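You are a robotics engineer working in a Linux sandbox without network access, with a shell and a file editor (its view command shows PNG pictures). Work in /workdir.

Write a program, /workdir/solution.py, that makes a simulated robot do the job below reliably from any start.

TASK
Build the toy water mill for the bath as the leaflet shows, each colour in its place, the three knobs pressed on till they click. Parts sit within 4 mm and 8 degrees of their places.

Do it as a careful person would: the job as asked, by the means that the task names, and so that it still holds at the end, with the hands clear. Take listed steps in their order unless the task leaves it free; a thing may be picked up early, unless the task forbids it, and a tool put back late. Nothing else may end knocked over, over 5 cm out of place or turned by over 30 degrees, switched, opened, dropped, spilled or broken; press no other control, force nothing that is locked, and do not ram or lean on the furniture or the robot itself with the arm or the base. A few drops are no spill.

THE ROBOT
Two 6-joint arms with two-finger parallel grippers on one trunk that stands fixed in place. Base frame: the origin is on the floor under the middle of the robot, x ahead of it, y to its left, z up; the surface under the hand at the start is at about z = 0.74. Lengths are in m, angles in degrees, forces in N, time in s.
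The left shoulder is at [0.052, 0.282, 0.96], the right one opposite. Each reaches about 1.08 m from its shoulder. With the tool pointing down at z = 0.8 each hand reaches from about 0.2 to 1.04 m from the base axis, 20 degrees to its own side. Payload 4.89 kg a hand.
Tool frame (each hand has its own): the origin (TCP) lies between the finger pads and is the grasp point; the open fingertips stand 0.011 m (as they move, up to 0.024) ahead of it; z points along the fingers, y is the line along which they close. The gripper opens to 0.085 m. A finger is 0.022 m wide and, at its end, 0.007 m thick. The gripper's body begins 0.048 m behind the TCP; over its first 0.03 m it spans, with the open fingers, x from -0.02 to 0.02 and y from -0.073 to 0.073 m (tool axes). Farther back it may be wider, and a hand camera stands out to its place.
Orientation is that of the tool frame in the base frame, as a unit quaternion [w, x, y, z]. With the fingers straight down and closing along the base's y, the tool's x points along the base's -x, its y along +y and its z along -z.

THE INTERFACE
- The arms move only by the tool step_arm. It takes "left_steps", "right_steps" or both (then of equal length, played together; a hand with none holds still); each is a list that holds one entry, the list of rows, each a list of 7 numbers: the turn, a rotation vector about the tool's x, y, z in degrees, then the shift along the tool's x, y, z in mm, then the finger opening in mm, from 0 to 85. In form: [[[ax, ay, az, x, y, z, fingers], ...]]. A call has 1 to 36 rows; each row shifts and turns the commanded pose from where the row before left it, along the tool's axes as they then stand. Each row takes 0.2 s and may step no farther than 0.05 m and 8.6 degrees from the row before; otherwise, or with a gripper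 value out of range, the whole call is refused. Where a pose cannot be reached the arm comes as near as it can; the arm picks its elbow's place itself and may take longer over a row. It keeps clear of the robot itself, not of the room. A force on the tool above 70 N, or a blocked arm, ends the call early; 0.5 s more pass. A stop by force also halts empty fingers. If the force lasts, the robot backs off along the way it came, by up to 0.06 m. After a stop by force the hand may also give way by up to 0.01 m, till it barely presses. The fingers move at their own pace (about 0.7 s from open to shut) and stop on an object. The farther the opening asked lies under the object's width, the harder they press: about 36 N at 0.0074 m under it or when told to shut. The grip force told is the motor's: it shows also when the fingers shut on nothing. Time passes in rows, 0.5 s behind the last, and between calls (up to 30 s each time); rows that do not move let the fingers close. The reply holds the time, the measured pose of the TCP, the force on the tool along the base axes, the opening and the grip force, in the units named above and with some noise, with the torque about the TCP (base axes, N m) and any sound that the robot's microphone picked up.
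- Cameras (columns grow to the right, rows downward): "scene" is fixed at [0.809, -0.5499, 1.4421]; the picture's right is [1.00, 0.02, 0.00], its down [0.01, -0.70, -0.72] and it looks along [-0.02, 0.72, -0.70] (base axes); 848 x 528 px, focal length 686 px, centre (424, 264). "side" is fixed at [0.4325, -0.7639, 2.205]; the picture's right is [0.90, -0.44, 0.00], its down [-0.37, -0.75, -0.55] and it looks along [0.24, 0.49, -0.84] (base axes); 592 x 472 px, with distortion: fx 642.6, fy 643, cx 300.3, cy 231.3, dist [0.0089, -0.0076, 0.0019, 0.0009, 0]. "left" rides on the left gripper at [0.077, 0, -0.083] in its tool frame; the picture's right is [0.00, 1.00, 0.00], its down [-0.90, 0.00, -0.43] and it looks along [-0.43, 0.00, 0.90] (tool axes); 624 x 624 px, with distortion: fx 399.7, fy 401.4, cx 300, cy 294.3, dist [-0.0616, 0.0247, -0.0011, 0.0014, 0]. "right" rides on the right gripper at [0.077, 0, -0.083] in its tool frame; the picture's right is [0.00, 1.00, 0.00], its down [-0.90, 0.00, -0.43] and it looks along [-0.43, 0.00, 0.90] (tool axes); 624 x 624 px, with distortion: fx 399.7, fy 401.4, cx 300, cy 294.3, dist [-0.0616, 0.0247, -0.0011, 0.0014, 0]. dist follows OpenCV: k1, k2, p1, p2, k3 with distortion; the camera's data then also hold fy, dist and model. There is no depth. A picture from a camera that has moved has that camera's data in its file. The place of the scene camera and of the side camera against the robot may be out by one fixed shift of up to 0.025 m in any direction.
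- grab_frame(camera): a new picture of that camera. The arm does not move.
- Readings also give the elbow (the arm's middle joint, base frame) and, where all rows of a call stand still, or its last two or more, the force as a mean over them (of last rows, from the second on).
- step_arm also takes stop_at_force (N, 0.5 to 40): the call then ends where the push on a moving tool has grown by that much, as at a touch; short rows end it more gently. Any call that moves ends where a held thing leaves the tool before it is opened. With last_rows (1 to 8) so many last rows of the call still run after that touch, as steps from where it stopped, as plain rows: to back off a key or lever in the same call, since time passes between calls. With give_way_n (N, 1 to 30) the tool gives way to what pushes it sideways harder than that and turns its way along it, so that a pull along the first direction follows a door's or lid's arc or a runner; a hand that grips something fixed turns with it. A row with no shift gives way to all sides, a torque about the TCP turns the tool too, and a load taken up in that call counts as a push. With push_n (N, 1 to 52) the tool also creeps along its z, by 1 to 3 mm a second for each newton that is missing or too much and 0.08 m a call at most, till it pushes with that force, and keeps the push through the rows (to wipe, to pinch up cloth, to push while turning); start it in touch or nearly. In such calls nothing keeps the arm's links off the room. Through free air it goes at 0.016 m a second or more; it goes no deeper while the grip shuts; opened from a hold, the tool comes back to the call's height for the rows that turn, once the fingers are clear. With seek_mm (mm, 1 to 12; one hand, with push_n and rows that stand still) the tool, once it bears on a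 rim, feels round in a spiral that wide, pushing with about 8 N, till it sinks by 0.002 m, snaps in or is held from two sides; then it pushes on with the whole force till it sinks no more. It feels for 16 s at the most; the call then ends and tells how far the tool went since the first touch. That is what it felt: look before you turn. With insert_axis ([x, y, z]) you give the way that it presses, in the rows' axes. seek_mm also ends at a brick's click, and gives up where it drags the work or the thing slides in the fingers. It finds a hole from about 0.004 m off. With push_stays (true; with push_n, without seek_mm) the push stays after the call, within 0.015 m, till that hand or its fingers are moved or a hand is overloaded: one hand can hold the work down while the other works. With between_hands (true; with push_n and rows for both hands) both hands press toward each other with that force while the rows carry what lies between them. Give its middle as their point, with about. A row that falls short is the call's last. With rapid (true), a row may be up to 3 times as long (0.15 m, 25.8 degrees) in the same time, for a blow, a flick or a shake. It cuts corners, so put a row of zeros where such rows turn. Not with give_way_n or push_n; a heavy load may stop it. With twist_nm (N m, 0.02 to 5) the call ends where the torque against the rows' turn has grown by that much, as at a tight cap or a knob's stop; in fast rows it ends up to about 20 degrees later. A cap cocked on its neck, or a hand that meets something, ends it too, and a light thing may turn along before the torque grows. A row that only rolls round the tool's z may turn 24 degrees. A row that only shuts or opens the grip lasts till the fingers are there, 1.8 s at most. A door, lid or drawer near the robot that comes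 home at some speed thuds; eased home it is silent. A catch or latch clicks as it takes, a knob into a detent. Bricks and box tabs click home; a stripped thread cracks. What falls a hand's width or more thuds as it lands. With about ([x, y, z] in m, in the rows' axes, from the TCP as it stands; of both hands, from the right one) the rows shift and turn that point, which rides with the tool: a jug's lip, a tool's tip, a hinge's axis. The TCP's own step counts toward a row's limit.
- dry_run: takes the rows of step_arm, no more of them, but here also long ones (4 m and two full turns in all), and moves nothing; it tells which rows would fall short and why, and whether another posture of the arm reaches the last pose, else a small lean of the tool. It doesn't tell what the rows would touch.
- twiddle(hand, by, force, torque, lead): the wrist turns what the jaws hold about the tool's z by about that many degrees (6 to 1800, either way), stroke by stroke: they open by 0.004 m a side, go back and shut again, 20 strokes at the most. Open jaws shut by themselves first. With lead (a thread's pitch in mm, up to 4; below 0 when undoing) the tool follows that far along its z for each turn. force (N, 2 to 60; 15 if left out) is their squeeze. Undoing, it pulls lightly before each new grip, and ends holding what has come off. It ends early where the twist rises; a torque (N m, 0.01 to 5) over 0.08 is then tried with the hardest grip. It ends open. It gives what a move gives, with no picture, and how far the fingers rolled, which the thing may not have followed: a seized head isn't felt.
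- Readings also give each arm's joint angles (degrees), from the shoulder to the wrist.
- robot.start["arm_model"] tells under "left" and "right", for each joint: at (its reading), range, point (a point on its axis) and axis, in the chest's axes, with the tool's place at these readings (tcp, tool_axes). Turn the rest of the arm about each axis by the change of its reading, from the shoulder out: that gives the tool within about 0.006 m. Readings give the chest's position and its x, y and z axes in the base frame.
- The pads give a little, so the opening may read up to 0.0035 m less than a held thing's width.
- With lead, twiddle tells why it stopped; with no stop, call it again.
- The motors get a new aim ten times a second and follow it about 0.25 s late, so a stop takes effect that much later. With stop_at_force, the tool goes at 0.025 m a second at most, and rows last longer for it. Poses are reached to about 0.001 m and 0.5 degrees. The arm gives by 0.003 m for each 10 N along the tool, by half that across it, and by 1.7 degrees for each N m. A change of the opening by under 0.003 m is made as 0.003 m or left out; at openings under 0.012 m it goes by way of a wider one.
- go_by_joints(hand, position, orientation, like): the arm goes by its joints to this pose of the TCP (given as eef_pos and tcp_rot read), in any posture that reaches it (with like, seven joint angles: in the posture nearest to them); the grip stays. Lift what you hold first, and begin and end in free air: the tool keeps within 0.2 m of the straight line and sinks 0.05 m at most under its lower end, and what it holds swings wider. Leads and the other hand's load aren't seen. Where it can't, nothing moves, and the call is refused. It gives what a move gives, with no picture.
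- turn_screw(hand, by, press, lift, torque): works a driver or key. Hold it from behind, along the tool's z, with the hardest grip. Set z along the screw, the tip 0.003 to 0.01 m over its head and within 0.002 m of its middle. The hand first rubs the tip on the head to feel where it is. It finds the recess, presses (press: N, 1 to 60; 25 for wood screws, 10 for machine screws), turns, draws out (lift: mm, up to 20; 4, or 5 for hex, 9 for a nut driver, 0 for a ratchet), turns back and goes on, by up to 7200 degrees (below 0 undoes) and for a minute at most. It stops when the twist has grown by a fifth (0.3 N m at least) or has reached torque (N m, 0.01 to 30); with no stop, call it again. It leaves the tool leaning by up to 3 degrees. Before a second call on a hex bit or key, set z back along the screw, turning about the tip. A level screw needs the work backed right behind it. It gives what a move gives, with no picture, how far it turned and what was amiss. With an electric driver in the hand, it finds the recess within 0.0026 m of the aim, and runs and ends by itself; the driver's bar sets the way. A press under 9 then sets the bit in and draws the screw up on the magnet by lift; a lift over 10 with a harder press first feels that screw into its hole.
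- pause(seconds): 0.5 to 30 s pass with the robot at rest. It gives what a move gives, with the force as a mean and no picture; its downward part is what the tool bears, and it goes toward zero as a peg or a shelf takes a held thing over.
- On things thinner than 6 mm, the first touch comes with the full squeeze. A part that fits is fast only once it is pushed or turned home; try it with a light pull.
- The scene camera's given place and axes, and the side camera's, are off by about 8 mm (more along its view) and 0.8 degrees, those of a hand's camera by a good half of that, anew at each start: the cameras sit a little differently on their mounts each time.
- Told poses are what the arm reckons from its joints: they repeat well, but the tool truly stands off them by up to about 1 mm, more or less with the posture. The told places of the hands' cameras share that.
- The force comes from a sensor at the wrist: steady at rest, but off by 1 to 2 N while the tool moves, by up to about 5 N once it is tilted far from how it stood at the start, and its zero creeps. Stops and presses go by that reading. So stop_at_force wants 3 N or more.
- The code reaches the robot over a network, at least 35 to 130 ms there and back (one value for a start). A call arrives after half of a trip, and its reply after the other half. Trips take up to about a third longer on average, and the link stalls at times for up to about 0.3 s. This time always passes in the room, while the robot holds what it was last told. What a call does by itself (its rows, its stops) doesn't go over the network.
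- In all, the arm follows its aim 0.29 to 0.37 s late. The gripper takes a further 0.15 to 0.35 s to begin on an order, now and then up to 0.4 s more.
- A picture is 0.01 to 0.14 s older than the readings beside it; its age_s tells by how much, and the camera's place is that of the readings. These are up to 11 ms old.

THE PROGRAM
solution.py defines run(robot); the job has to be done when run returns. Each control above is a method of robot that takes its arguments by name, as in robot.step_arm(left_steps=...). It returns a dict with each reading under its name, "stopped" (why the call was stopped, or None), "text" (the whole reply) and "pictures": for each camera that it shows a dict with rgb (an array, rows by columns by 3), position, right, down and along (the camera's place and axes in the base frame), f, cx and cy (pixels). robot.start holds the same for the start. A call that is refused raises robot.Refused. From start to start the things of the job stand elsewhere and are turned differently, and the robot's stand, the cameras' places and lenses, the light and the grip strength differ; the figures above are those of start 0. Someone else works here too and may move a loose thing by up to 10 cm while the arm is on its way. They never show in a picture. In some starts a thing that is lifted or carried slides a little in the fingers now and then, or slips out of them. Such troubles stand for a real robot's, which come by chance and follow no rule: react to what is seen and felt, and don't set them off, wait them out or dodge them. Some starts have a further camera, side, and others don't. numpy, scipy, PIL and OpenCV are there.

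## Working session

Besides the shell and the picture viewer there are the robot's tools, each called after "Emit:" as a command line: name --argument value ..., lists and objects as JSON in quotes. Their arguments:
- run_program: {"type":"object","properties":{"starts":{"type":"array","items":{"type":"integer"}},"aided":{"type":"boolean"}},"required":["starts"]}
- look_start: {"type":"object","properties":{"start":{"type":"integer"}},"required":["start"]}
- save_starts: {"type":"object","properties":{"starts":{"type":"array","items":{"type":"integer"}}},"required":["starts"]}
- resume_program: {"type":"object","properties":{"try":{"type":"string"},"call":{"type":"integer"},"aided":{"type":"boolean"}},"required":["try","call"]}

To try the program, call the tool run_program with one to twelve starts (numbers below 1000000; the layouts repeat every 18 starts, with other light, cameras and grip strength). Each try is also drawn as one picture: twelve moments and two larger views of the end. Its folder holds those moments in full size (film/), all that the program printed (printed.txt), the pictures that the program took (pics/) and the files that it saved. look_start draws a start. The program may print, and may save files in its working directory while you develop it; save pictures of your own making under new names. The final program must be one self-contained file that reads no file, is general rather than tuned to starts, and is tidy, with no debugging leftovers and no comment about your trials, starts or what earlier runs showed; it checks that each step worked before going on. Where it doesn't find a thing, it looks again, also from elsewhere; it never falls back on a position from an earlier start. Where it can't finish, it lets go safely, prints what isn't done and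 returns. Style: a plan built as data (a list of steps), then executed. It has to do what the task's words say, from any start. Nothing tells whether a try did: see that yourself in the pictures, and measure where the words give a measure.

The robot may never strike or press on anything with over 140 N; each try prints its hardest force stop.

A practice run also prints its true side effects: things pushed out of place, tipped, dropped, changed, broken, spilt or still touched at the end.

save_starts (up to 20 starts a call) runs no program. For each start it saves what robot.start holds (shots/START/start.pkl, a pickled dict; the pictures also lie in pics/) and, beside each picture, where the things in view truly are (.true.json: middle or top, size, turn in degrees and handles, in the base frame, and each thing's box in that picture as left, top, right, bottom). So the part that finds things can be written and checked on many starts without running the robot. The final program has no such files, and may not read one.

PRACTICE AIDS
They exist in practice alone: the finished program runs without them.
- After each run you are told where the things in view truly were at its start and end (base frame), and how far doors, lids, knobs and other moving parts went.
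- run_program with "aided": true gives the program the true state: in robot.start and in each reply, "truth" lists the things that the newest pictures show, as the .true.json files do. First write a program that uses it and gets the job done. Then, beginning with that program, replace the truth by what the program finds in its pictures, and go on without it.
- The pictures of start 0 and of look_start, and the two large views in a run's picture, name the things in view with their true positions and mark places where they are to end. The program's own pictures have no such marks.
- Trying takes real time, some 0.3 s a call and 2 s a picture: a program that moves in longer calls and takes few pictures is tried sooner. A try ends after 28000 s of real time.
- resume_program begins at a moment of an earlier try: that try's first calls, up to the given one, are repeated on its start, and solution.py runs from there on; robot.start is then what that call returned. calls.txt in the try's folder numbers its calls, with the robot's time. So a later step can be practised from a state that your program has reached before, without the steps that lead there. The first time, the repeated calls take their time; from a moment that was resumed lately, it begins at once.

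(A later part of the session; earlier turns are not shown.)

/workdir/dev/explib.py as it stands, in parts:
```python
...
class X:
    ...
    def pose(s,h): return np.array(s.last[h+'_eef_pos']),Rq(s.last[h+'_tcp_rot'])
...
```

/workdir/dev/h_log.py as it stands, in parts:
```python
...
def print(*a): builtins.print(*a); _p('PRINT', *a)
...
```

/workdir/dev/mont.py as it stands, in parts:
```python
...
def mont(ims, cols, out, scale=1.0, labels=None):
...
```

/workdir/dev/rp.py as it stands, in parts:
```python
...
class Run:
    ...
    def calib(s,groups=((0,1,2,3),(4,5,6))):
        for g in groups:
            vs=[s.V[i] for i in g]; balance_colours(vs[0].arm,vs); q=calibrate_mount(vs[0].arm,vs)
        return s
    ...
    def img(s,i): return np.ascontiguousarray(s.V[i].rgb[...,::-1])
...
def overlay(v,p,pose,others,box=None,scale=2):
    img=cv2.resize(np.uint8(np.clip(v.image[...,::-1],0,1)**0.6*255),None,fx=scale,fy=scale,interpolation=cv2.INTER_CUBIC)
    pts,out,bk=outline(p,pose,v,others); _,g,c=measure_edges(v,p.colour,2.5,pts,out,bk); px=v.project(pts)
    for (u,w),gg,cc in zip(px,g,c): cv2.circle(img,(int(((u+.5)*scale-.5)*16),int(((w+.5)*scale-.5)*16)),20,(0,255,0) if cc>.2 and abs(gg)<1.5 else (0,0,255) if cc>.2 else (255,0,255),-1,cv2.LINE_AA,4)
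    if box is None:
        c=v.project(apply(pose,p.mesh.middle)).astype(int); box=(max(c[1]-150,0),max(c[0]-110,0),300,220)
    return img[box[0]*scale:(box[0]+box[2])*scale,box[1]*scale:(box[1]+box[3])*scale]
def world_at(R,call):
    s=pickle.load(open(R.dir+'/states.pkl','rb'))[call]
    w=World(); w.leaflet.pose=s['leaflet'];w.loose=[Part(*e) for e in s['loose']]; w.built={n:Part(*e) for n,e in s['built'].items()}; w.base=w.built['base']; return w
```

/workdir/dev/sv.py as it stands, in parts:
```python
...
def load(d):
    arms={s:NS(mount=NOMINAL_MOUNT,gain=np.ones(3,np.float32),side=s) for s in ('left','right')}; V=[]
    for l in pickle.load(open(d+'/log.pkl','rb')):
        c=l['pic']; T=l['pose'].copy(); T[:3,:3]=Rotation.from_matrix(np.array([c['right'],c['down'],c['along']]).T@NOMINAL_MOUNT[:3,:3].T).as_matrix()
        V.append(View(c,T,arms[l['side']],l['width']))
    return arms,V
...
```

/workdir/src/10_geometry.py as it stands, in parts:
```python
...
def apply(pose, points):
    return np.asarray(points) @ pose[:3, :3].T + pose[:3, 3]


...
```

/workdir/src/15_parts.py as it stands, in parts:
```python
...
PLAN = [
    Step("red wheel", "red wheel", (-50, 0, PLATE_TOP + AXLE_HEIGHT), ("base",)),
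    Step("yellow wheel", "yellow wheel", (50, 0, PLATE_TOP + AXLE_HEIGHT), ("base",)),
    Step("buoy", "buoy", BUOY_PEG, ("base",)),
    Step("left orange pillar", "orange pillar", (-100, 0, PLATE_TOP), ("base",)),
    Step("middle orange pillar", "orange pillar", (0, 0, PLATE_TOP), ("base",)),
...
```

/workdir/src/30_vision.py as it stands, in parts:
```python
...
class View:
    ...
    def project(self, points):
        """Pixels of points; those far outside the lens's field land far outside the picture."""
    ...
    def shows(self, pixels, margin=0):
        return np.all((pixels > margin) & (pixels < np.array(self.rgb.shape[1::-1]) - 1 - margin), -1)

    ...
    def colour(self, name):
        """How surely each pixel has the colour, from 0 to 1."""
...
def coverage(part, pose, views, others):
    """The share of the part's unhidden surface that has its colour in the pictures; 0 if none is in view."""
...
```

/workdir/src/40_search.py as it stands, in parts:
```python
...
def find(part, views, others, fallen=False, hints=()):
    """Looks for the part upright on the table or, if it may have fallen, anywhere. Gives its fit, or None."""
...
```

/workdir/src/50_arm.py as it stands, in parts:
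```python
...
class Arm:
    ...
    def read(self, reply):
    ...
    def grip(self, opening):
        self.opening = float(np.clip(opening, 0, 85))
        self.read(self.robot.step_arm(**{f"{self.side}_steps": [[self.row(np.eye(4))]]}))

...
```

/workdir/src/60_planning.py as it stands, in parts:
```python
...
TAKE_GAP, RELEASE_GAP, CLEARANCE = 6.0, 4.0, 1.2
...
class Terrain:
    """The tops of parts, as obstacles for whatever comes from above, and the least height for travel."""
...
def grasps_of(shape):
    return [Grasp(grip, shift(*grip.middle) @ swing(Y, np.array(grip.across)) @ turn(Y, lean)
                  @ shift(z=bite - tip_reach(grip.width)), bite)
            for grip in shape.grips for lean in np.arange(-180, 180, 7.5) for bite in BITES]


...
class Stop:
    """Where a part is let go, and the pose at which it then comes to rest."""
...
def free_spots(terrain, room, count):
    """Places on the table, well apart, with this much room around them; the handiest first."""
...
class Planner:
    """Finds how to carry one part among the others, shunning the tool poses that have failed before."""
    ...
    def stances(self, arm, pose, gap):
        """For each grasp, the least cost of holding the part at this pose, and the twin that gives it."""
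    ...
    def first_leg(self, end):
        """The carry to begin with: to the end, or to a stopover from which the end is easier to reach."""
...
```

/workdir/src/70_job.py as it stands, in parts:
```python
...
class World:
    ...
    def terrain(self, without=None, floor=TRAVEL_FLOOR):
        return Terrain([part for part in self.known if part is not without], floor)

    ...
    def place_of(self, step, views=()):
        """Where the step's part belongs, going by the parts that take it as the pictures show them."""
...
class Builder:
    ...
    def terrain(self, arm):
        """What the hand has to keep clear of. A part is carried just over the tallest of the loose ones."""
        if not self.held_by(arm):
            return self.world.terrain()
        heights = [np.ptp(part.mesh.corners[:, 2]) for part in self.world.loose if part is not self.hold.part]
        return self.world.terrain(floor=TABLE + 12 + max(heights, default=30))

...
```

Emit:
run_program --starts '[14,16,17,0,3,7]' --aided true

```text
start 14: the program ran to its end; ended at 1469 s after 455 calls; force stops 0; side effects: none; picture: runs/013_start14/film.png
truly, at the start (base frame, m): water mill base middle [0.872, 0.157, 0.768], turned -90.0 degrees; orange mill pillar middle [0.869, 0.376, 0.789], turned -81.0 degrees; green mill pillar middle [0.905, -0.063, 0.786], turned -104.0 degrees; orange mill pillar middle [0.902, 0.328, 0.789], turned -70.0 degrees; green mill pillar middle [0.843, -0.048, 0.786], turned -109.0 degrees; purple mill pillar middle [0.924, 0.424, 0.794], turned -123.0 degrees; red paddle wheel middle [0.845, 0.474, 0.766], turned -99.0 degrees; yellow paddle wheel middle [0.675, 0.342, 0.766], turned -102.0 degrees; pink paddle wheel middle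 [0.845, -0.177, 0.766], turned -98.0 degrees; long mill bridge middle [0.67, 0.148, 0.765], turned -80.0 degrees; short mill bridge middle [0.652, -0.067, 0.744], turned -88.0 degrees; mill spinner middle [0.763, -0.032, 0.747], turned -87.0 degrees; small mill funnel middle [0.76, -0.11, 0.758], turned -100.0 degrees; large mill funnel middle [0.761, 0.344, 0.762], turned -95.0 degrees; mill sieve middle [0.709, 0.465, 0.753], turned -85.0 degrees; toy buoy middle [0.749, 0.051, 0.763], turned -89.0 degrees
truly, at the end (base frame, m): water mill base middle [0.872, 0.155, 0.768], turned -90.0 degrees; orange mill pillar middle [0.869, 0.376, 0.789], turned -81.0 degrees; green mill pillar middle [0.905, -0.063, 0.786], turned -104.0 degrees; orange mill pillar middle [0.902, 0.328, 0.789], turned -70.0 degrees; green mill pillar middle [0.843, -0.048, 0.786], turned -109.0 degrees; purple mill pillar middle [0.924, 0.424, 0.794], turned -123.0 degrees; red paddle wheel middle [0.872, 0.204, 0.788], turned -90.0 degrees; yellow paddle wheel middle [0.981, -0.165, 0.766], turned 87.0 degrees; pink paddle wheel middle [0.845, -0.182, 0.766], turned -112.0 degrees; long mill bridge middle [0.669, 0.148, 0.765], turned -80.0 degrees; short mill bridge middle [0.652, -0.067, 0.744], turned -88.0 degrees; mill spinner middle [0.767, -0.033, 0.747], turned -72.0 degrees; small mill funnel middle [0.76, -0.11, 0.758], turned -100.0 degrees; large mill funnel middle [0.761, 0.344, 0.762], turned -95.0 degrees; mill sieve middle [0.709, 0.465, 0.753], turned -85.0 degrees; toy buoy middle [0.694, -0.026, 0.763], turned -27.0 degrees
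Trouble: the red wheel slipped out of the fingers
Trouble: the yellow wheel slipped out of the fingers
Trouble: the yellow wheel slipped out of the fingers
Trouble: the yellow wheel slipped out of the fingers
Trouble: the yellow wheel can't be grasped where it lies
Trouble: the yellow wheel can't be grasped where it lies
Trouble: the yellow wheel can't be grasped where it lies
Trouble: the yellow wheel can't be grasped where it lies
Trouble: the yellow wheel can't be grasped where it lies
Not done: yellow wheel, buoy, left orange pillar, middle orange pillar, purple pillar, long bridge, pink wheel, spinner, small funnel, red knob, left green pillar, middle green pillar, short bridge, left white knob, middle white knob, large funnel, sieve
real 1217

start 16: the program ran to its end; ended at 1083 s after 469 calls; force stops 0; side effects: none; picture: runs/013_start16/film.png
truly, at the start (base frame, m): water mill base middle [0.899, 0.157, 0.768], turned -84.0 degrees; orange mill pillar middle [0.852, 0.341, 0.789], turned -126.0 degrees; green mill pillar middle [0.928, -0.018, 0.786], turned -118.0 degrees; orange mill pillar middle [0.92, 0.332, 0.789], turned -95.0 degrees; green mill pillar middle [0.855, -0.028, 0.786], turned -99.0 degrees; purple mill pillar middle [0.945, 0.383, 0.794], turned -59.0 degrees; red paddle wheel middle [0.807, 0.438, 0.766], turned -78.0 degrees; yellow paddle wheel middle [0.678, 0.336, 0.766], turned -78.0 degrees; pink paddle wheel middle [0.983, -0.158, 0.766], turned -112.0 degrees; long mill bridge middle [0.65, 0.127, 0.765], turned -87.0 degrees; short mill bridge middle [0.67, -0.095, 0.744], turned -89.0 degrees; mill spinner middle [0.758, -0.048, 0.747], turned -89.0 degrees; small mill funnel middle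 [0.818, -0.126, 0.758], turned -123.0 degrees; large mill funnel middle [0.766, 0.349, 0.762], turned -106.0 degrees; mill sieve middle [0.675, 0.446, 0.753], turned -111.0 degrees; toy buoy middle [0.772, 0.073, 0.763], turned -88.0 degrees
truly, at the end (base frame, m): water mill base middle [0.899, 0.157, 0.768], turned -84.0 degrees; orange mill pillar middle [0.899, 0.157, 0.803], turned 176.0 degrees; green mill pillar middle [0.89, 0.256, 0.882], turned -85.0 degrees; orange mill pillar middle [0.89, 0.256, 0.803], turned 166.0 degrees; green mill pillar middle [0.899, 0.156, 0.882], turned -120.0 degrees; purple mill pillar middle [0.91, 0.057, 0.808], turned -121.0 degrees; red paddle wheel middle [0.894, 0.206, 0.788], turned -84.0 degrees; yellow paddle wheel middle [0.904, 0.107, 0.788], turned -84.0 degrees; pink paddle wheel middle [0.895, 0.207, 0.87], turned -84.0 degrees; long mill bridge middle [0.9, 0.156, 0.853], turned -84.0 degrees; short mill bridge middle [0.894, 0.206, 0.914], turned -84.0 degrees; mill spinner middle [0.91, 0.057, 0.843], turned -84.0 degrees; small mill funnel middle [0.905, 0.106, 0.846], turned -167.0 degrees; large mill funnel middle [0.894, 0.206, 0.932], turned -107.0 degrees; mill sieve middle [0.894, 0.206, 0.957], turned -133.0 degrees; toy buoy middle [0.864, 0.064, 0.778], turned -107.0 degrees
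Trouble: the red wheel isn't between the fingers
Trouble: the short bridge slipped out of the fingers
Trouble: the large funnel slipped out of the fingers
Trouble: the large funnel isn't where it was
The water mill is built.
real 959

start 17: the program ran to its end; ended at 602 s after 236 calls; force stops 0; side effects: none; picture: runs/013_start17/film.png
truly, at the start (base frame, m): water mill base middle [0.86, 0.158, 0.768], turned -91.0 degrees; orange mill pillar middle [0.871, 0.33, 0.789], turned -113.0 degrees; green mill pillar middle [0.91, -0.028, 0.786], turned -77.0 degrees; orange mill pillar middle [0.994, 0.353, 0.789], turned -125.0 degrees; green mill pillar middle [0.86, -0.037, 0.786], turned -75.0 degrees; purple mill pillar middle [0.936, 0.401, 0.794], turned -120.0 degrees; red paddle wheel middle [0.822, 0.436, 0.766], turned -88.0 degrees; yellow paddle wheel middle [0.687, 0.35, 0.766], turned -103.0 degrees; pink paddle wheel middle [0.903, -0.12, 0.766], turned -89.0 degrees; long mill bridge middle [0.656, 0.174, 0.765], turned -93.0 degrees; short mill bridge middle [0.694, -0.108, 0.744], turned -87.0 degrees; mill spinner middle [0.74, 0.018, 0.747], turned -98.0 degrees; small mill funnel middle [0.781, -0.137, 0.758], turned -91.0 degrees; large mill funnel middle [0.784, 0.351, 0.762], turned -84.0 degrees; mill sieve middle [0.681, 0.446, 0.753], turned -55.0 degrees; toy buoy middle [0.717, 0.127, 0.763], turned -86.0 degrees
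truly, at the end (base frame, m): water mill base middle [0.86, 0.158, 0.768], turned -91.0 degrees; orange mill pillar middle [0.916, 0.396, 0.751], turned -172.0 degrees; green mill pillar middle [0.91, -0.028, 0.786], turned -77.0 degrees; orange mill pillar middle [0.994, 0.353, 0.789], turned -125.0 degrees; green mill pillar middle [0.86, -0.037, 0.786], turned -75.0 degrees; purple mill pillar middle [0.937, 0.401, 0.794], turned -120.0 degrees; red paddle wheel middle [0.86, 0.208, 0.788], turned -90.0 degrees; yellow paddle wheel middle [0.86, 0.108, 0.788], turned -91.0 degrees; pink paddle wheel middle [0.903, -0.12, 0.766], turned -89.0 degrees; long mill bridge middle [0.656, 0.174, 0.765], turned -93.0 degrees; short mill bridge middle [0.694, -0.108, 0.744], turned -87.0 degrees; mill spinner middle [0.74, 0.018, 0.747], turned -98.0 degrees; small mill funnel middle [0.781, -0.137, 0.758], turned -91.0 degrees; large mill funnel middle [0.784, 0.351, 0.762], turned -84.0 degrees; mill sieve middle [0.681, 0.446, 0.753], turned -55.0 degrees; toy buoy middle [0.816, 0.07, 0.778], turned -100.0 degrees
Trouble: the left hand met something on its way down
Trouble: the red wheel slipped out of the fingers
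Trouble: the orange pillar slipped out of the fingers
Trouble: the orange pillar can't be grasped where it lies
Trouble: the orange pillar can't be grasped where it lies
Trouble: the orange pillar can't be grasped where it lies
Trouble: the orange pillar can't be grasped where it lies
Trouble: the orange pillar can't be grasped where it lies
Trouble: the orange pillar can't be grasped where it lies
Trouble: the orange pillar can't be grasped where it lies
Not done: left orange pillar, middle orange pillar, purple pillar, long bridge, pink wheel, spinner, small funnel, red knob, left green pillar, middle green pillar, short bridge, left white knob, middle white knob, large funnel, sieve
real 509

start 0: the program ran to its end; ended at 1117 s after 482 calls; force stops 0; side effects: none; picture: runs/013_start0/film.png
truly, at the start (base frame, m): water mill base middle [0.853, 0.146, 0.768], turned -90.0 degrees; orange mill pillar middle [0.851, 0.35, 0.789], turned -66.0 degrees; green mill pillar middle [0.94, -0.03, 0.786], turned -74.0 degrees; orange mill pillar middle [0.953, 0.3, 0.789], turned -78.0 degrees; green mill pillar middle [0.884, -0.067, 0.786], turned -88.0 degrees; purple mill pillar middle [0.932, 0.388, 0.794], turned -98.0 degrees; red paddle wheel middle [0.799, 0.481, 0.766], turned -112.0 degrees; yellow paddle wheel middle [0.665, 0.347, 0.766], turned -59.0 degrees; pink paddle wheel middle [0.93, -0.156, 0.766], turned -97.0 degrees; long mill bridge middle [0.664, 0.147, 0.765], turned -79.0 degrees; short mill bridge middle [0.675, -0.113, 0.744], turned -89.0 degrees; mill spinner middle [0.752, -0.044, 0.747], turned -77.0 degrees; small mill funnel middle [0.769, -0.127, 0.758], turned -69.0 degrees; large mill funnel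 middle [0.78, 0.344, 0.762], turned -96.0 degrees; mill sieve middle [0.691, 0.439, 0.753], turned -93.0 degrees; toy buoy middle [0.75, 0.068, 0.763], turned -80.0 degrees
truly, at the end (base frame, m): water mill base middle [0.852, 0.146, 0.768], turned -90.0 degrees; orange mill pillar middle [0.852, 0.146, 0.803], turned 159.0 degrees; green mill pillar middle [0.851, 0.246, 0.882], turned -118.0 degrees; orange mill pillar middle [0.851, 0.246, 0.803], turned -124.0 degrees; green mill pillar middle [0.852, 0.146, 0.882], turned -101.0 degrees; purple mill pillar middle [0.852, 0.046, 0.808], turned -178.0 degrees; red paddle wheel middle [0.852, 0.195, 0.788], turned -90.0 degrees; yellow paddle wheel middle [0.853, 0.095, 0.788], turned -90.0 degrees; pink paddle wheel middle [0.852, 0.195, 0.87], turned -90.0 degrees; long mill bridge middle [0.852, 0.145, 0.853], turned -90.0 degrees; short mill bridge middle [0.851, 0.196, 0.914], turned -89.0 degrees; mill spinner middle [0.852, 0.046, 0.843], turned -90.0 degrees; small mill funnel middle [0.853, 0.095, 0.846], turned -98.0 degrees; large mill funnel middle [0.851, 0.196, 0.932], turned -97.0 degrees; mill sieve middle [0.85, 0.196, 0.957], turned -101.0 degrees; toy buoy middle [0.808, 0.057, 0.778], turned -59.0 degrees
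Trouble: the orange pillar slipped out of the fingers
Trouble: the white knob slipped out of the fingers
Trouble: the large funnel slipped out of the fingers
Trouble: the sieve isn't between the fingers
The water mill is built.
real 997

start 3: the program ran to its end; ended at 881 s after 313 calls; force stops 0; side effects: none; picture: runs/013_start3/film.png
truly, at the start (base frame, m): water mill base middle [0.894, 0.134, 0.768], turned -91.0 degrees; orange mill pillar middle [0.837, 0.352, 0.789], turned -87.0 degrees; green mill pillar middle [0.928, -0.047, 0.786], turned -98.0 degrees; orange mill pillar middle [0.901, 0.303, 0.789], turned -92.0 degrees; green mill pillar middle [0.875, -0.054, 0.786], turned -88.0 degrees; purple mill pillar middle [0.965, 0.375, 0.794], turned -89.0 degrees; red paddle wheel middle [0.873, 0.455, 0.766], turned -110.0 degrees; yellow paddle wheel middle [0.657, 0.324, 0.766], turned -76.0 degrees; pink paddle wheel middle [0.985, -0.144, 0.766], turned -90.0 degrees; long mill bridge middle [0.669, 0.141, 0.765], turned -76.0 degrees; short mill bridge middle [0.677, -0.127, 0.744], turned -102.0 degrees; mill spinner middle [0.815, -0.052, 0.747], turned -90.0 degrees; small mill funnel middle [0.785, -0.131, 0.758], turned -113.0 degrees; large mill funnel middle [0.776, 0.305, 0.762], turned -76.0 degrees; mill sieve middle [0.788, 0.456, 0.753], turned -111.0 degrees; toy buoy middle [0.766, 0.023, 0.763], turned -84.0 degrees
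truly, at the end (base frame, m): water mill base middle [0.893, 0.134, 0.768], turned -91.0 degrees; orange mill pillar middle [0.896, 0.234, 0.803], turned -48.0 degrees; green mill pillar middle [0.928, -0.047, 0.786], turned -99.0 degrees; orange mill pillar middle [0.896, -0.016, 0.751], turned 97.0 degrees; green mill pillar middle [0.875, -0.054, 0.787], turned -89.0 degrees; purple mill pillar middle [0.965, 0.375, 0.794], turned -89.0 degrees; red paddle wheel middle [0.895, 0.184, 0.788], turned -92.0 degrees; yellow paddle wheel middle [0.893, 0.084, 0.788], turned -92.0 degrees; pink paddle wheel middle [0.985, -0.144, 0.766], turned -90.0 degrees; long mill bridge middle [0.669, 0.141, 0.765], turned -76.0 degrees; short mill bridge middle [0.677, -0.127, 0.744], turned -102.0 degrees; mill spinner middle [0.815, -0.052, 0.747], turned -90.0 degrees; small mill funnel middle [0.785, -0.131, 0.758], turned -113.0 degrees; large mill funnel middle [0.776, 0.305, 0.762], turned -76.0 degrees; mill sieve middle [0.788, 0.456, 0.753], turned -111.0 degrees; toy buoy middle [0.847, 0.047, 0.778], turned -47.0 degrees
Trouble: the red wheel slipped out of the fingers
Trouble: the yellow wheel slipped out of the fingers
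Trouble: the orange pillar slipped out of the fingers
Trouble: the orange pillar slipped out of the fingers
Trouble: the orange pillar can't be grasped where it lies
Trouble: the orange pillar can't be grasped where it lies
Trouble: the orange pillar can't be grasped where it lies
Trouble: the orange pillar can't be grasped where it lies
Trouble: the orange pillar can't be grasped where it lies
Trouble: the orange pillar can't be grasped where it lies
Not done: middle orange pillar, purple pillar, long bridge, pink wheel, spinner, small funnel, red knob, left green pillar, middle green pillar, short bridge, left white knob, middle white knob, large funnel, sieve
real 716

start 7: the program ran to its end; ended at 1727 s after 623 calls; force stops 0; side effects: none; picture: runs/013_start7/film.png
truly, at the start (base frame, m): water mill base middle [0.919, 0.154, 0.768], turned -87.0 degrees; orange mill pillar middle [0.849, 0.338, 0.789], turned -60.0 degrees; green mill pillar middle [0.923, -0.052, 0.786], turned -107.0 degrees; orange mill pillar middle [0.874, 0.383, 0.789], turned -81.0 degrees; green mill pillar middle [0.873, -0.048, 0.786], turned -81.0 degrees; purple mill pillar middle [1.014, 0.325, 0.794], turned -126.0 degrees; red paddle wheel middle [0.876, 0.454, 0.766], turned -96.0 degrees; yellow paddle wheel middle [0.66, 0.339, 0.766], turned -109.0 degrees; pink paddle wheel middle [0.912, -0.132, 0.766], turned -64.0 degrees; long mill bridge middle [0.662, 0.166, 0.765], turned -93.0 degrees; short mill bridge middle [0.706, -0.051, 0.744], turned -91.0 degrees; mill spinner middle [0.808, -0.045, 0.747], turned -81.0 degrees; small mill funnel middle [0.828, -0.122, 0.758], turned -108.0 degrees; large mill funnel middle [0.76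, 0.302, 0.762], turned -109.0 degrees; mill sieve middle [0.758, 0.421, 0.753], turned -57.0 degrees; toy buoy middle [0.741, 0.056, 0.763], turned -55.0 degrees
truly, at the end (base frame, m): water mill base middle [0.918, 0.155, 0.768], turned -87.0 degrees; orange mill pillar middle [0.913, 0.255, 0.803], turned -29.0 degrees; green mill pillar middle [0.918, 0.155, 0.882], turned -141.0 degrees; orange mill pillar middle [0.918, 0.155, 0.803], turned -133.0 degrees; green mill pillar middle [0.913, 0.255, 0.882], turned -55.0 degrees; purple mill pillar middle [0.924, 0.055, 0.808], turned 178.0 degrees; red paddle wheel middle [0.916, 0.206, 0.788], turned 93.0 degrees; yellow paddle wheel middle [0.92, 0.105, 0.788], turned -87.0 degrees; pink paddle wheel middle [0.916, 0.205, 0.87], turned -87.0 degrees; long mill bridge middle [0.919, 0.155, 0.853], turned -87.0 degrees; short mill bridge middle [0.916, 0.206, 0.914], turned -87.0 degrees; mill spinner middle [0.924, 0.055, 0.843], turned -87.0 degrees; small mill funnel middle [0.922, 0.106, 0.846], turned -167.0 degrees; large mill funnel middle [0.916, 0.206, 0.932], turned -148.0 degrees; mill sieve middle [0.918, 0.206, 0.959], turned -29.0 degrees; toy buoy middle [0.879, 0.065, 0.778], turned 13.0 degrees
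Trouble: the pink wheel slipped out of the fingers
Trouble: the small funnel isn't between the fingers
Trouble: the green pillar slipped out of the fingers
Trouble: the sieve slipped out of the fingers
Trouble: the sieve isn't where it was
Trouble: no sieve is found
Trouble: no sieve is found
Trouble: the sieve isn't where it was
Trouble: no sieve is found
Trouble: the sieve can't be grasped where it lies
Trouble: the sieve can't be grasped where it lies
Not done: sieve
real 1467
```

```bash
cd /workdir; python3 dev/summ.py 013 | grep -v '^\s*$' | uniq | cut -c1-200; cd dev; cat > last.py <<'E'
from rp import *
# montage of the last close looks at a lost part
ims=[]
for a in sys.argv[1:]:
    R=Run(a); ims+=[R.img(i)[0:500,40:580] for i in (-3,-2,-1)]
mont(ims,3,'/workdir/view/a.png',0.8)
E
python3 last.py 013_start14 013_start17 013_start3 013_start7
```

```text
013_start0 rwhe:-1.1 ywhe:-1.3 buo 
  DROP buoy at [808.   56.4 780.7] lopil 
  DROP orange pillar:<thud> at [851.7 297.7 930.1] 
   !Trouble: the orange pillar slipped out of the fingers
   lopil:-0.6 [put] mopil 
  DROP orange pillar at [845.1 141.1 845.7]:[slid -13.81 -0.7],0.3 ppil:-0.2 lbri:-0.4 [put] pwhe 
  DROP pink wheel at [852.  195.4 883.1]:[slid -9.78 0.09],-1.1 spi:-0.3 sfun:0.4 rkno:2.0 <snap> lgpil:-0.4 mgpil:-0.4 sbri:-0.3 lwkno 
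  DROP white knob at [846.4 244.9 978.2] 
   !Trouble: the white knob slipped out of the fingers
   <snap> mwkno:1.8 <snap> lfun 
  DROP large funnel at [852.4 195.1 964.3] 
   !Trouble: the large funnel slipped out of the fingers
   lfun:0.0 
   !Trouble: the sieve isn't between the fingers
   sie:0.6
013_start14 rwhe 
  DROP red wheel at [872.4 207.2 806.8] 
   !Trouble: the red wheel slipped out of the fingers
   ywhe 
  DROP yellow wheel:<thud> at [845.5 137.4 887.9] 
   !Trouble: the yellow wheel slipped out of the fingers
   ywhe 
  DROP yellow wheel at [834.9  96.5 901.3] 
   !Trouble: the yellow wheel slipped out of the fingers
   [put] 
  DROP yellow wheel <thud> at [756.5 -14.7 902.5] 
   !Trouble: the yellow wheel slipped out of the fingers
   !Trouble: the yellow wheel can't be grasped where it lies
   !Not done: yellow wheel, buoy, left orange pillar, middle orange pillar, purple pillar, lon
013_start16 
   !Trouble: the red wheel isn't between the fingers
   rwhe:-1.4 ywhe:-0.6 buo:-0.2 lopil:-0.2 mopil:-0.6 ppil:-0.8 lbri:-0.8 [put] 
  DROP pink wheel at [764.3  40.  768.2] pwhe:-1.1 spi:-0.6 sfun:-0.2 rkno:1.6 <snap> lgpil:-0.6 mgpil:-0.5 sbri 
  DROP short bridge at [893.3 207.1 972. ] 
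   !Trouble: the short bridge slipped out of the fingers
   lwkno:1.6 <snap> mwkno:1.6 <snap> lfun 
  DROP large funnel:<thud> at [816.1 290.9 946.9] 
   !Trouble: the large funnel slipped out of the fingers
   [put] 
   !Trouble: the large funnel isn't where it was
   [put] lfun:-0.4 sie:-0.3
013_start17 
   !Trouble: the left hand met something on its way down
   rwhe 
  DROP red wheel at [862.  208.2 831.3] 
   !Trouble: the red wheel slipped out of the fingers
   ywhe:-1.1 buo:0.3 lopil 
   !Trouble: the orange pillar slipped out of the fingers
   !Trouble: the orange pillar can't be grasped where it lies
   !Not done: left orange pillar, middle orange pillar, purple pillar, long bridge, pink wheel
013_start3 rwhe 
  DROP red wheel:<thud> at [892.4 190.2 890.4] 
   !Trouble: the red wheel slipped out of the fingers
   [put] rwhe:-0.9 ywhe 
  DROP yellow wheel at [890.4  84.5 816.5] 
   !Trouble: the yellow wheel slipped out of the fingers
   buo:-0.2 lopil:-0.3 [put] 
  DROP orange pillar <thud> at [846.4 404.4 892.1] 
   !Trouble: the orange pillar slipped out of the fingers
   [put] mopil 
  DROP orange pillar:<thud> at [859.3   2.7 934.3] 
   !Trouble: the orange pillar slipped out of the fingers
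   !Trouble: the orange pillar can't be grasped where it lies
   !Not done: middle orange pillar, purple pillar, long bridge, pink wheel, spinner, small fun
013_start7 rwhe:-0.4 ywhe:-0.2 buo:0.3 lopil:-0.1 mopil:-0.3 ppil:0.0 lbri:0.4 [put] pwhe 
  DROP pink wheel at [914.6 206.3 909.8] 
   !Trouble: the pink wheel slipped out of the fingers
   spi:0.4 
   !Trouble: the small funnel isn't between the fingers
   sfun:0.4 rkno:2.4 <snap> lgpil 
  DROP green pillar at [910.3 256.1 910.7]:[slid -6.12 0.46],-0.2 mgpil 
  DROP green pillar at [915.8 159.8 975.3] 
   !Trouble: the green pillar slipped out of the fingers
   sbri:0.1 lwkno:1.9 <snap> mwkno:1.5 <snap> lfun:0.8 sie 
  DROP sieve at [ 909.8  203.  1008.6] 
   !Trouble: the sieve slipped out of the fingers
   !Trouble: the sieve isn't where it was
   !Trouble: no sieve is found
   !Trouble: the sieve isn't where it was
   !Trouble: no sieve is found
   !Trouble: the sieve can't be grasped where it lies
   !Not done: sieve
```

View /workdir/view/a.png

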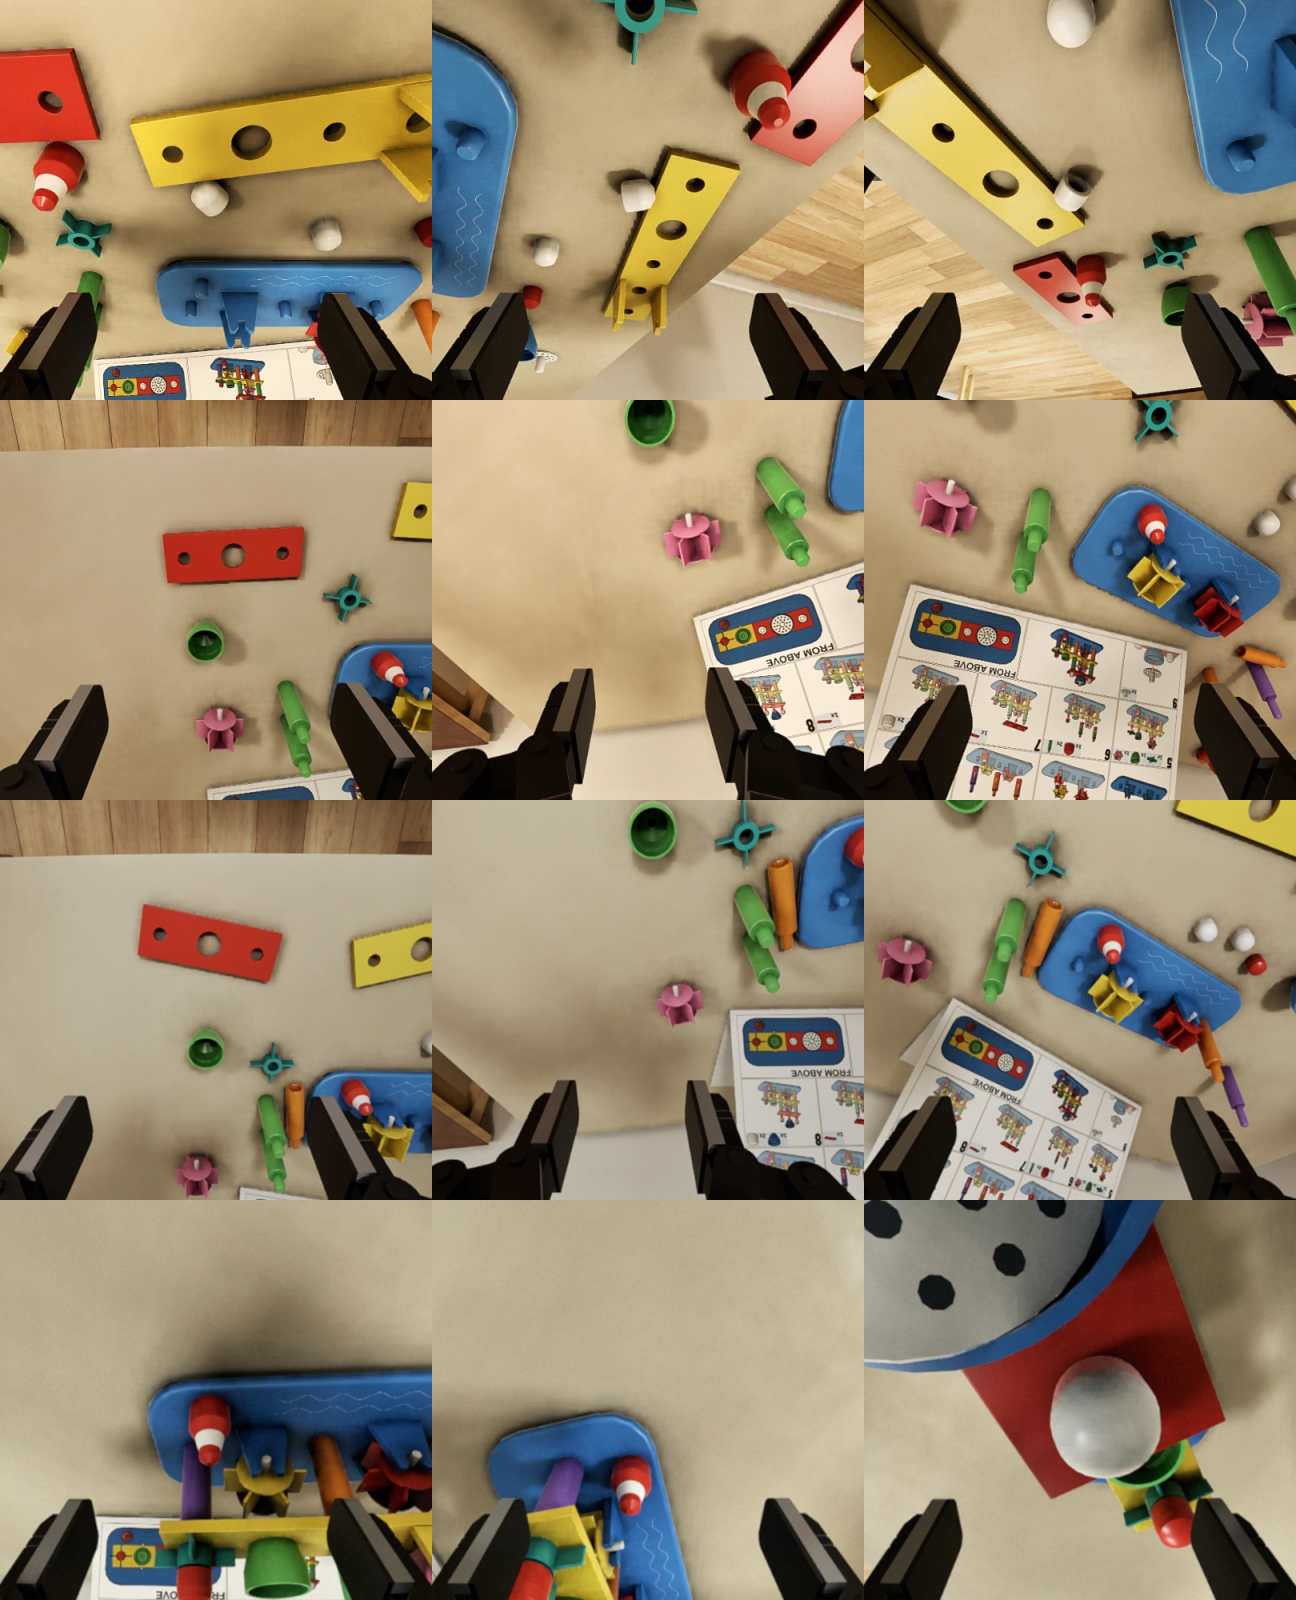

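```bash
cd /workdir; for r in 008_start1 009_start1 011_start10 013_start17; do echo $r; grep -B4 -m1 "slipped" runs/$r/out.txt | cut -c1-170; done; grep -B12 -A3 -m1 "met something" runs/013_start17/out.txt | cut -c1-200;  grep -E "yellow wheel" runs/013_start14/out.txt | tail -22 | cut -c1-200 | head -12;  grep -E "sieve" runs/013_start7/out.txt | tail -42 | cut -c1-200 | head -40
```

```text
008_start1
  #136 LOOK right pic 45
    held pink wheel 94/94 d [ 0.03 -0.57 -6.24  0.27  0.11 -0.  ] true-est [ 0.19 -0.52  0.29] tilt 0 yaw -89.0
  #137 t329 r n6 6 [660.   83.7 785. ] F [1.35, -0.01, 1.64] w 56.8  g-p [-0.   0.  -0.7]
  #138 t329 r n8 4 [660.   83.7 785.1] F [1.5, -0.3, 1.7] w 51.5 stopped in row 1 (right hand): the held thing left the tool; the commanded pose is now the measured one g
PRINT pink wheel: the pink wheel slipped out of the fingers
009_start1
    fit long bridge v1 234/301 cov 0.98 at [665.5 157.3 764.8] d [ 0.29 -0.69 -0.21  0.04  0.02 -0.03] true-est [-0.48  0.67  0.21] tilt 0 yaw -83.0
  #112 t261 l n1  [660.9 197.7 762.5] F [-0.4, 0.72, 0.18] w 50.1 
INSERT  real 200
  #113 t263 l n9  [660.5 197.8 866.8] F [-0.73, 0.47, -0.07] w 44.0 stopped in row 9 (left hand): the held thing left the tool; the commanded pose is now the measured one
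PRINT long bridge: the long bridge slipped out of the fingers
011_start10
  #99 t254 l n1  [996.1 330.7 808.1] F [-0.54, -0.15, 0.65] w 22.0 
INSERT  real 275
  #100 t257 l n9  [996.1 330.5 913.3] F [-0.56, -0.17, 0.24] w 22.0  g-p [-0.4  0.1 -0.1]
  #101 t260 l n16  [894.7 126.7 913.5] F [-0.4, 0.5, 0.0] w 15.2 heard: thud stopped in row 11 (left hand): the held thing left the tool; the commanded pose is now the me
PRINT purple pillar: the purple pillar slipped out of the fingers
013_start17
FORCED DROP red wheel row 3
  #53 t142 l n5  [862.  208.2 831.3] F [0.1, 0.23, 0.18] w 71.6 
   at [862.  208.2 831.3]
  #55 t145 l n1  [862.  208.2 831.2] F [0.08, 0.23, 0.13] w 51.7  g-p [ 0.2 -0.6  0. ]
PRINT Trouble: the red wheel slipped out of the fingers
    find spinner ('178/209', array([740.8,  18.1, 746.9]), array([ 0., -0.,  1.]), 'true-est [-0.77 -0.11  0.06] tilt 0 yaw -98.0') 2.3s
    find sieve ('45/45', array([681.8, 446.5, 753. ]), array([0., 0., 1.]), 'true-est [-0.8  -0.45 -0.  ] tilt 0 yaw -55.0') 1.6s
    find red knob ('93/93', array([740.8, 263. , 750.5]), array([-0.,  0.,  1.]), '') 2.1s
    find white knob ('66/82', array([716.7, 185.9, 750.9]), array([-0.,  0.,  1.]), '') 2.4s
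    find white knob ('79/116', array([759.4, 191. , 750.5]), array([-0., -0.,  1.]), '') 2.3s
PERFORM red wheel call 16 real 63
TAKE red wheel left cost 0.5 w 58 bite 16 0/2>0/-1 real 70
  #17 t53 r n26  [ 519.3 -479.5 1040.6] F [-0.13, -0.31, 0.0] w 85.1  g-p [ 0.7 -0.5 -0.6]
  #18 t58 l n18  [822.9 434.7 874. ] F [0.39, 0.24, -0.33] w 70.5  g-p [0.1 1.5 0.5]
  #19 LOOK left pic 7
    fit red wheel v1 87/88 cov 0.96 at [822.7 436.1 765.5] d [-0.25 -0.04  0.06  0.   -0.01  0.14] true-est [-0.74 -0.12  0.5 ] tilt 0 yaw -88.0
  #20 t62 l n6 6 [823.1 435.9 807.1] F [0.1, -0.1, 0.1] w 70.5 stopped in row 4 (left hand): TOUCH g-p [ -0.4   0.2 -38. ]
PRINT Trouble: the left hand met something on its way down
SURVEY  real 88
  #21 t64 l n9  [822.9 435.7 873.6] F [-0.2, 0.17, -0.24] w 70.5  g-p [-0.2  0.4  0.9]
  #22 t68 l n16  [710.4 169.9 990.5] F [0.18, -0.06, -0.33] w 85.1  g-p [-0.4  0.1 -0.5]
TAKE yellow wheel right cost 5.8 w 58 bite 2.5 5/12>5/90 real 465
    fit yellow wheel v1 105/106 cov 0.97 at [780.6 121.3 766.2] d [ 0.3  -0.58  0.1   0.01 -0.01 -0.11] true-est [-0.64 -0.29 -0.17] tilt 59 yaw -78.0
    fit yellow wheel v1 96/99 cov 0.88 at [780.6 121.3 766.2] d [-0.03  0.    0.14  0.02 -0.06  0.2 ] true-est [-0.61 -0.29 -0.21] tilt 59 yaw -78.0
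FORCED DROP yellow wheel row 3
PRINT Trouble: the yellow wheel slipped out of the fingers
    find yellow wheel ('127/135', array([ 981.2, -165.2,  765.9]), array([0.  , 0.85, 0.53]), 'true-est [-0.17  0.16  0.12] tilt 75 yaw 87.0') 4.0s
    find yellow wheel ('229/252', array([ 980.9, -165. ,  766.2]), array([-0.  ,  0.85,  0.53]), 'true-est [ 0.05  0.04 -0.22] tilt 75 yaw 87.0') 1.6s
PERFORM yellow wheel call 258 real 606
PRINT Trouble: the yellow wheel can't be grasped where it lies
    fit yellow wheel v7 114/134 cov 0.95 at [ 980.6 -165.2  766.1] d [-0.36 -0.17 -0.01 -0.   -0.    0.35] true-est [ 0.41  0.21 -0.06] tilt 75 yaw 87.0
PERFORM yellow wheel call 307 real 748
PRINT Trouble: the yellow wheel can't be grasped where it lies
TAKE sieve right cost 20.9 w 50 bite 2.5 50/60>-23/13 real 925
    OFF sieve 106 [0.918, 0.206, 0.959] 30 -29.0
    fit sieve v1 10/69 cov 0.01 at [846.5 158.6 882.2] d [ -8.55 -11.12  -0.08   0.    -0.    -0.76] true-est [71.49 47.37 76.84] tilt 30 yaw -29.0
PRINT Trouble: the sieve isn't where it was
    find sieve None 5.0s
    find sieve None 10.2s
PERFORM sieve call 462 real 1013
PRINT Trouble: no sieve is found
    find sieve ('75/95', array([871.5,  61.6, 744.3]), array([-0.84,  0.18,  0.51]), 'true-est [ 46.48 144.39 214.67] tilt 30 yaw -29.0') 5.2s
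    OFF sieve 263 [0.918, 0.206, 0.959] 30 -29.0
    find sieve None 3.6s
    find sieve None 8.9s
PERFORM sieve call 503 real 1100
PRINT Trouble: no sieve is found
    find sieve ('91/116', array([868.9,  73.1, 746.9]), array([0.81, 0.3 , 0.51]), 'true-est [ 49.1  132.86 212.07] tilt 30 yaw -29.0') 4.6s
    OFF sieve 255 [0.918, 0.206, 0.959] 30 -29.0
    find sieve ('41/54', array([852.5, 159.6, 876.5]), array([ 0.36,  0.55, -0.75]), 'true-est [65.46 46.38 82.48] tilt 30 yaw -29.0') 4.0s
PERFORM sieve call 526 real 1152
TAKE sieve left cost 14.2 w 50 bite 7 24/58>35/-33 real 1178
    OFF sieve 115 [0.918, 0.206, 0.959] 30 -29.0
    fit sieve v1 5/96 cov 0.03 at [848.5 161.7 876.6] d [-4.02  2.13  0.04  0.    0.   -3.77] true-est [69.48 44.25 82.44] tilt 30 yaw -29.0
PRINT Trouble: the sieve isn't where it was
    find sieve ('75/88', array([878.6,  62.8, 734.4]), array([ 0.75, -0.32,  0.58]), 'true-est [ 39.36 143.19 224.65] tilt 30 yaw -29.0') 4.6s
    OFF sieve 269 [0.918, 0.206, 0.959] 30 -29.0
    find sieve None 3.8s
    find sieve ('64/129', array([919.3, 206.8, 958.5]), array([ 0.03, -0.35,  0.94]), 'true-est [-1.29 -0.75  0.5 ] tilt 30 yaw -29.0') 9.3s
    find sieve None 3.5s
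PERFORM sieve call 576 real 1296
PRINT Trouble: no sieve is found
    find sieve ('84/106', array([869.5,  70.5, 746.6]), array([-0.85, -0.15,  0.51]), 'true-est [ 48.52 135.54 212.45] tilt 30 yaw -29.0') 4.6s
    OFF sieve 257 [0.918, 0.206, 0.959] 30 -29.0
    find sieve ('42/52', array([862.2, 170.9, 888.1]), array([ 0.72,  0.05, -0.69]), 'true-est [55.77 35.13 70.88] tilt 30 yaw -29.0') 3.7s
PERFORM sieve call 599 real 1342
PRINT Trouble: the sieve can't be grasped where it lies
    OFF sieve 97 [0.918, 0.206, 0.959] 30 -29.0
    fit sieve v7 17/154 cov 0.06 at [863.5 174.4 888.1] d [ 1.23  3.53 -0.03  0.    0.   21.13] true-est [54.54 31.59 70.92] tilt 30 yaw -29.0
    find sieve ('84/103', array([871.2,  67. , 743.7]), array([ 0.84, -0.19,  0.5 ]), 'true-est [ 46.79 138.99 215.27] tilt 30 yaw -29.0') 4.7s
    OFF sieve 260 [0.918, 0.206, 0.959] 30 -29.0
    find sieve ('16/17', array([864.2, 202. , 882.5]), array([-0.84, -0.38, -0.39]), 'true-est [53.78  4.05 76.49] tilt 30 yaw -29.0') 4.0s
PERFORM sieve call 622 real 1424
```

```bash
cd /workdir/dev; cat > g1.py <<'E'
from rp import *
for run,step in (('013_start14','yellow wheel'),('013_start17','left orange pillar'),('013_start3','middle orange pillar')):
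    R=Run(run); st=pickle.load(open(R.dir+'/states.pkl','rb')); w=world_at(R,max(st)); step=[s for s in PLAN if s.name==step][0]
    arms=list(R.arms.values()); place=w.place_of(step)
    for part in [p for p in w.loose if p.kind==step.kind]:
        print(run,part.middle,part.pose[:3,:3].round(2).tolist())
        for name,T in (('all',w.terrain(part)),('empty',Terrain([w.leaflet,w.base]))):
            P=Planner(arms,part,T,[])
            for a in arms:
                c,_=P.stances(a,part.pose,TAKE_GAP); G=grasps_of(part.shape); print('  ',name,a.side,np.isfinite(c).sum(),c.min(),set(G[k].grip.width for k in np.flatnonzero(np.isfinite(c))))
            print('  spots',free_spots(T,part.mesh.radius,3))
            try: c=P.first_leg(Stop(place,place)); print('  ok',c.cost,c.arm.side)
            except Mishap as m: print('  ',m)
E
python3 g1.py
```

```text
013_start14 [ 980.85 -165.24  765.95] [[-0.85, 0.28, -0.45], [-0.53, -0.45, 0.72], [-0.0, 0.85, 0.53]]
   all left 0 inf set()
   all right 0 inf set()
  spots [array([ 720., -230.,  740.]), array([660., 355., 740.]), array([810., 475., 740.])]
   the yellow wheel can't be grasped where it lies
   empty left 0 inf set()
   empty right 0 inf set()
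  spots [array([ 765., -110.,  740.]), array([675.,  25., 740.]), array([675., 130., 740.])]
   the yellow wheel can't be grasped where it lies
013_start17 [995.7  353.31 789.08] [[1.0, -0.01, -0.0], [0.01, 1.0, -0.0], [0.0, 0.0, 1.0]]
   all left 106 0.28715387389922087 {21.6}
   all right 0 inf set()
  spots [array([ 825., -260.,  740.]), array([ 720., -260.,  740.]), array([810., 475., 740.])]
  ok 1.4671074162082431 left
   empty left 108 0.28715387389922087 {21.6}
   empty right 0 inf set()
  spots [array([ 765., -125.,  740.]), array([690.,  25., 740.]), array([ 660., -110.,  740.])]
  ok 0.8983370122349225 left
013_start17 [917.17 396.94 750.81] [[-0.16, 0.98, -0.13], [-0.02, 0.13, 0.99], [0.99, 0.16, -0.0]]
   all left 0 inf set()
   all right 0 inf set()
  spots [array([ 825., -260.,  740.]), array([ 720., -260.,  740.]), array([810., 475., 740.])]
   the orange pillar can't be grasped where it lies
   empty left 66 3.4841794554141403 {21.6}
   empty right 0 inf set()
  spots [array([ 765., -125.,  740.]), array([690.,  25., 740.]), array([ 660., -110.,  740.])]
  ok 16.445355889709074 left
013_start3 [895.97 -16.13 750.39] [[-0.02, 0.12, 0.99], [0.16, -0.98, 0.12], [0.99, 0.16, -0.0]]
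   all left 0 inf set()
   all right 0 inf set()
  spots [array([ 810., -260.,  740.]), array([660., 415., 740.]), array([ 870., -155.,  740.])]
   the orange pillar can't be grasped where it lies
   empty left 0 inf set()
   empty right 0 inf set()
  spots [array([675.,  25., 740.]), array([ 765., -155.,  740.]), array([675., 130., 740.])]
   the orange pillar can't be grasped where it lies
```

```bash
cd /workdir/dev; cat > g2.py <<'E'
from rp import *
R=Run('013_start7').calib(); st=pickle.load(open(R.dir+'/states.pkl','rb')); w=world_at(R,max(st)); L=open(R.dir+'/out.txt').read().split('\n')
k=[i for i,l in enumerate(L) if l.startswith('SURVEY')][-1]; pics=[int(m.split('pic ')[1].split()[0]) for m in L[k:] if 'LOOK' in m]; print(pics)
V=[R.V[i] for i in pics[:7]]; part=w.loose[0]; part.pose=None
f=find(part,V,w.known,True,[w.place_of(PLAN[-1])]); print(f.count,f.expected,apply(f.pose,part.mesh.middle),coverage(part,f.pose,V,w.known))
ims=[]
for v in V:
    if v.shows(v.project(apply(f.pose,part.mesh.middle)),5):
        ims.append(overlay(v,part,f.pose,w.known)); c=v.project(apply(f.pose,part.mesh.middle)).astype(int); y,x=max(c[1]-150,0),max(c[0]-110,0)
        ims.append(cv2.resize(np.uint8(v.colour('white')[y:y+300,x:x+220,None].repeat(3,2)*255),None,fx=2,fy=2))
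mont(ims[:8],4,'/workdir/view/a.png',0.9)
E
python3 g2.py
```

```text
[215, 216, 217, 218, 219, 220, 221, 222, 223, 224]
84 103 [871.21  67.01 743.73] 0.56273377
```

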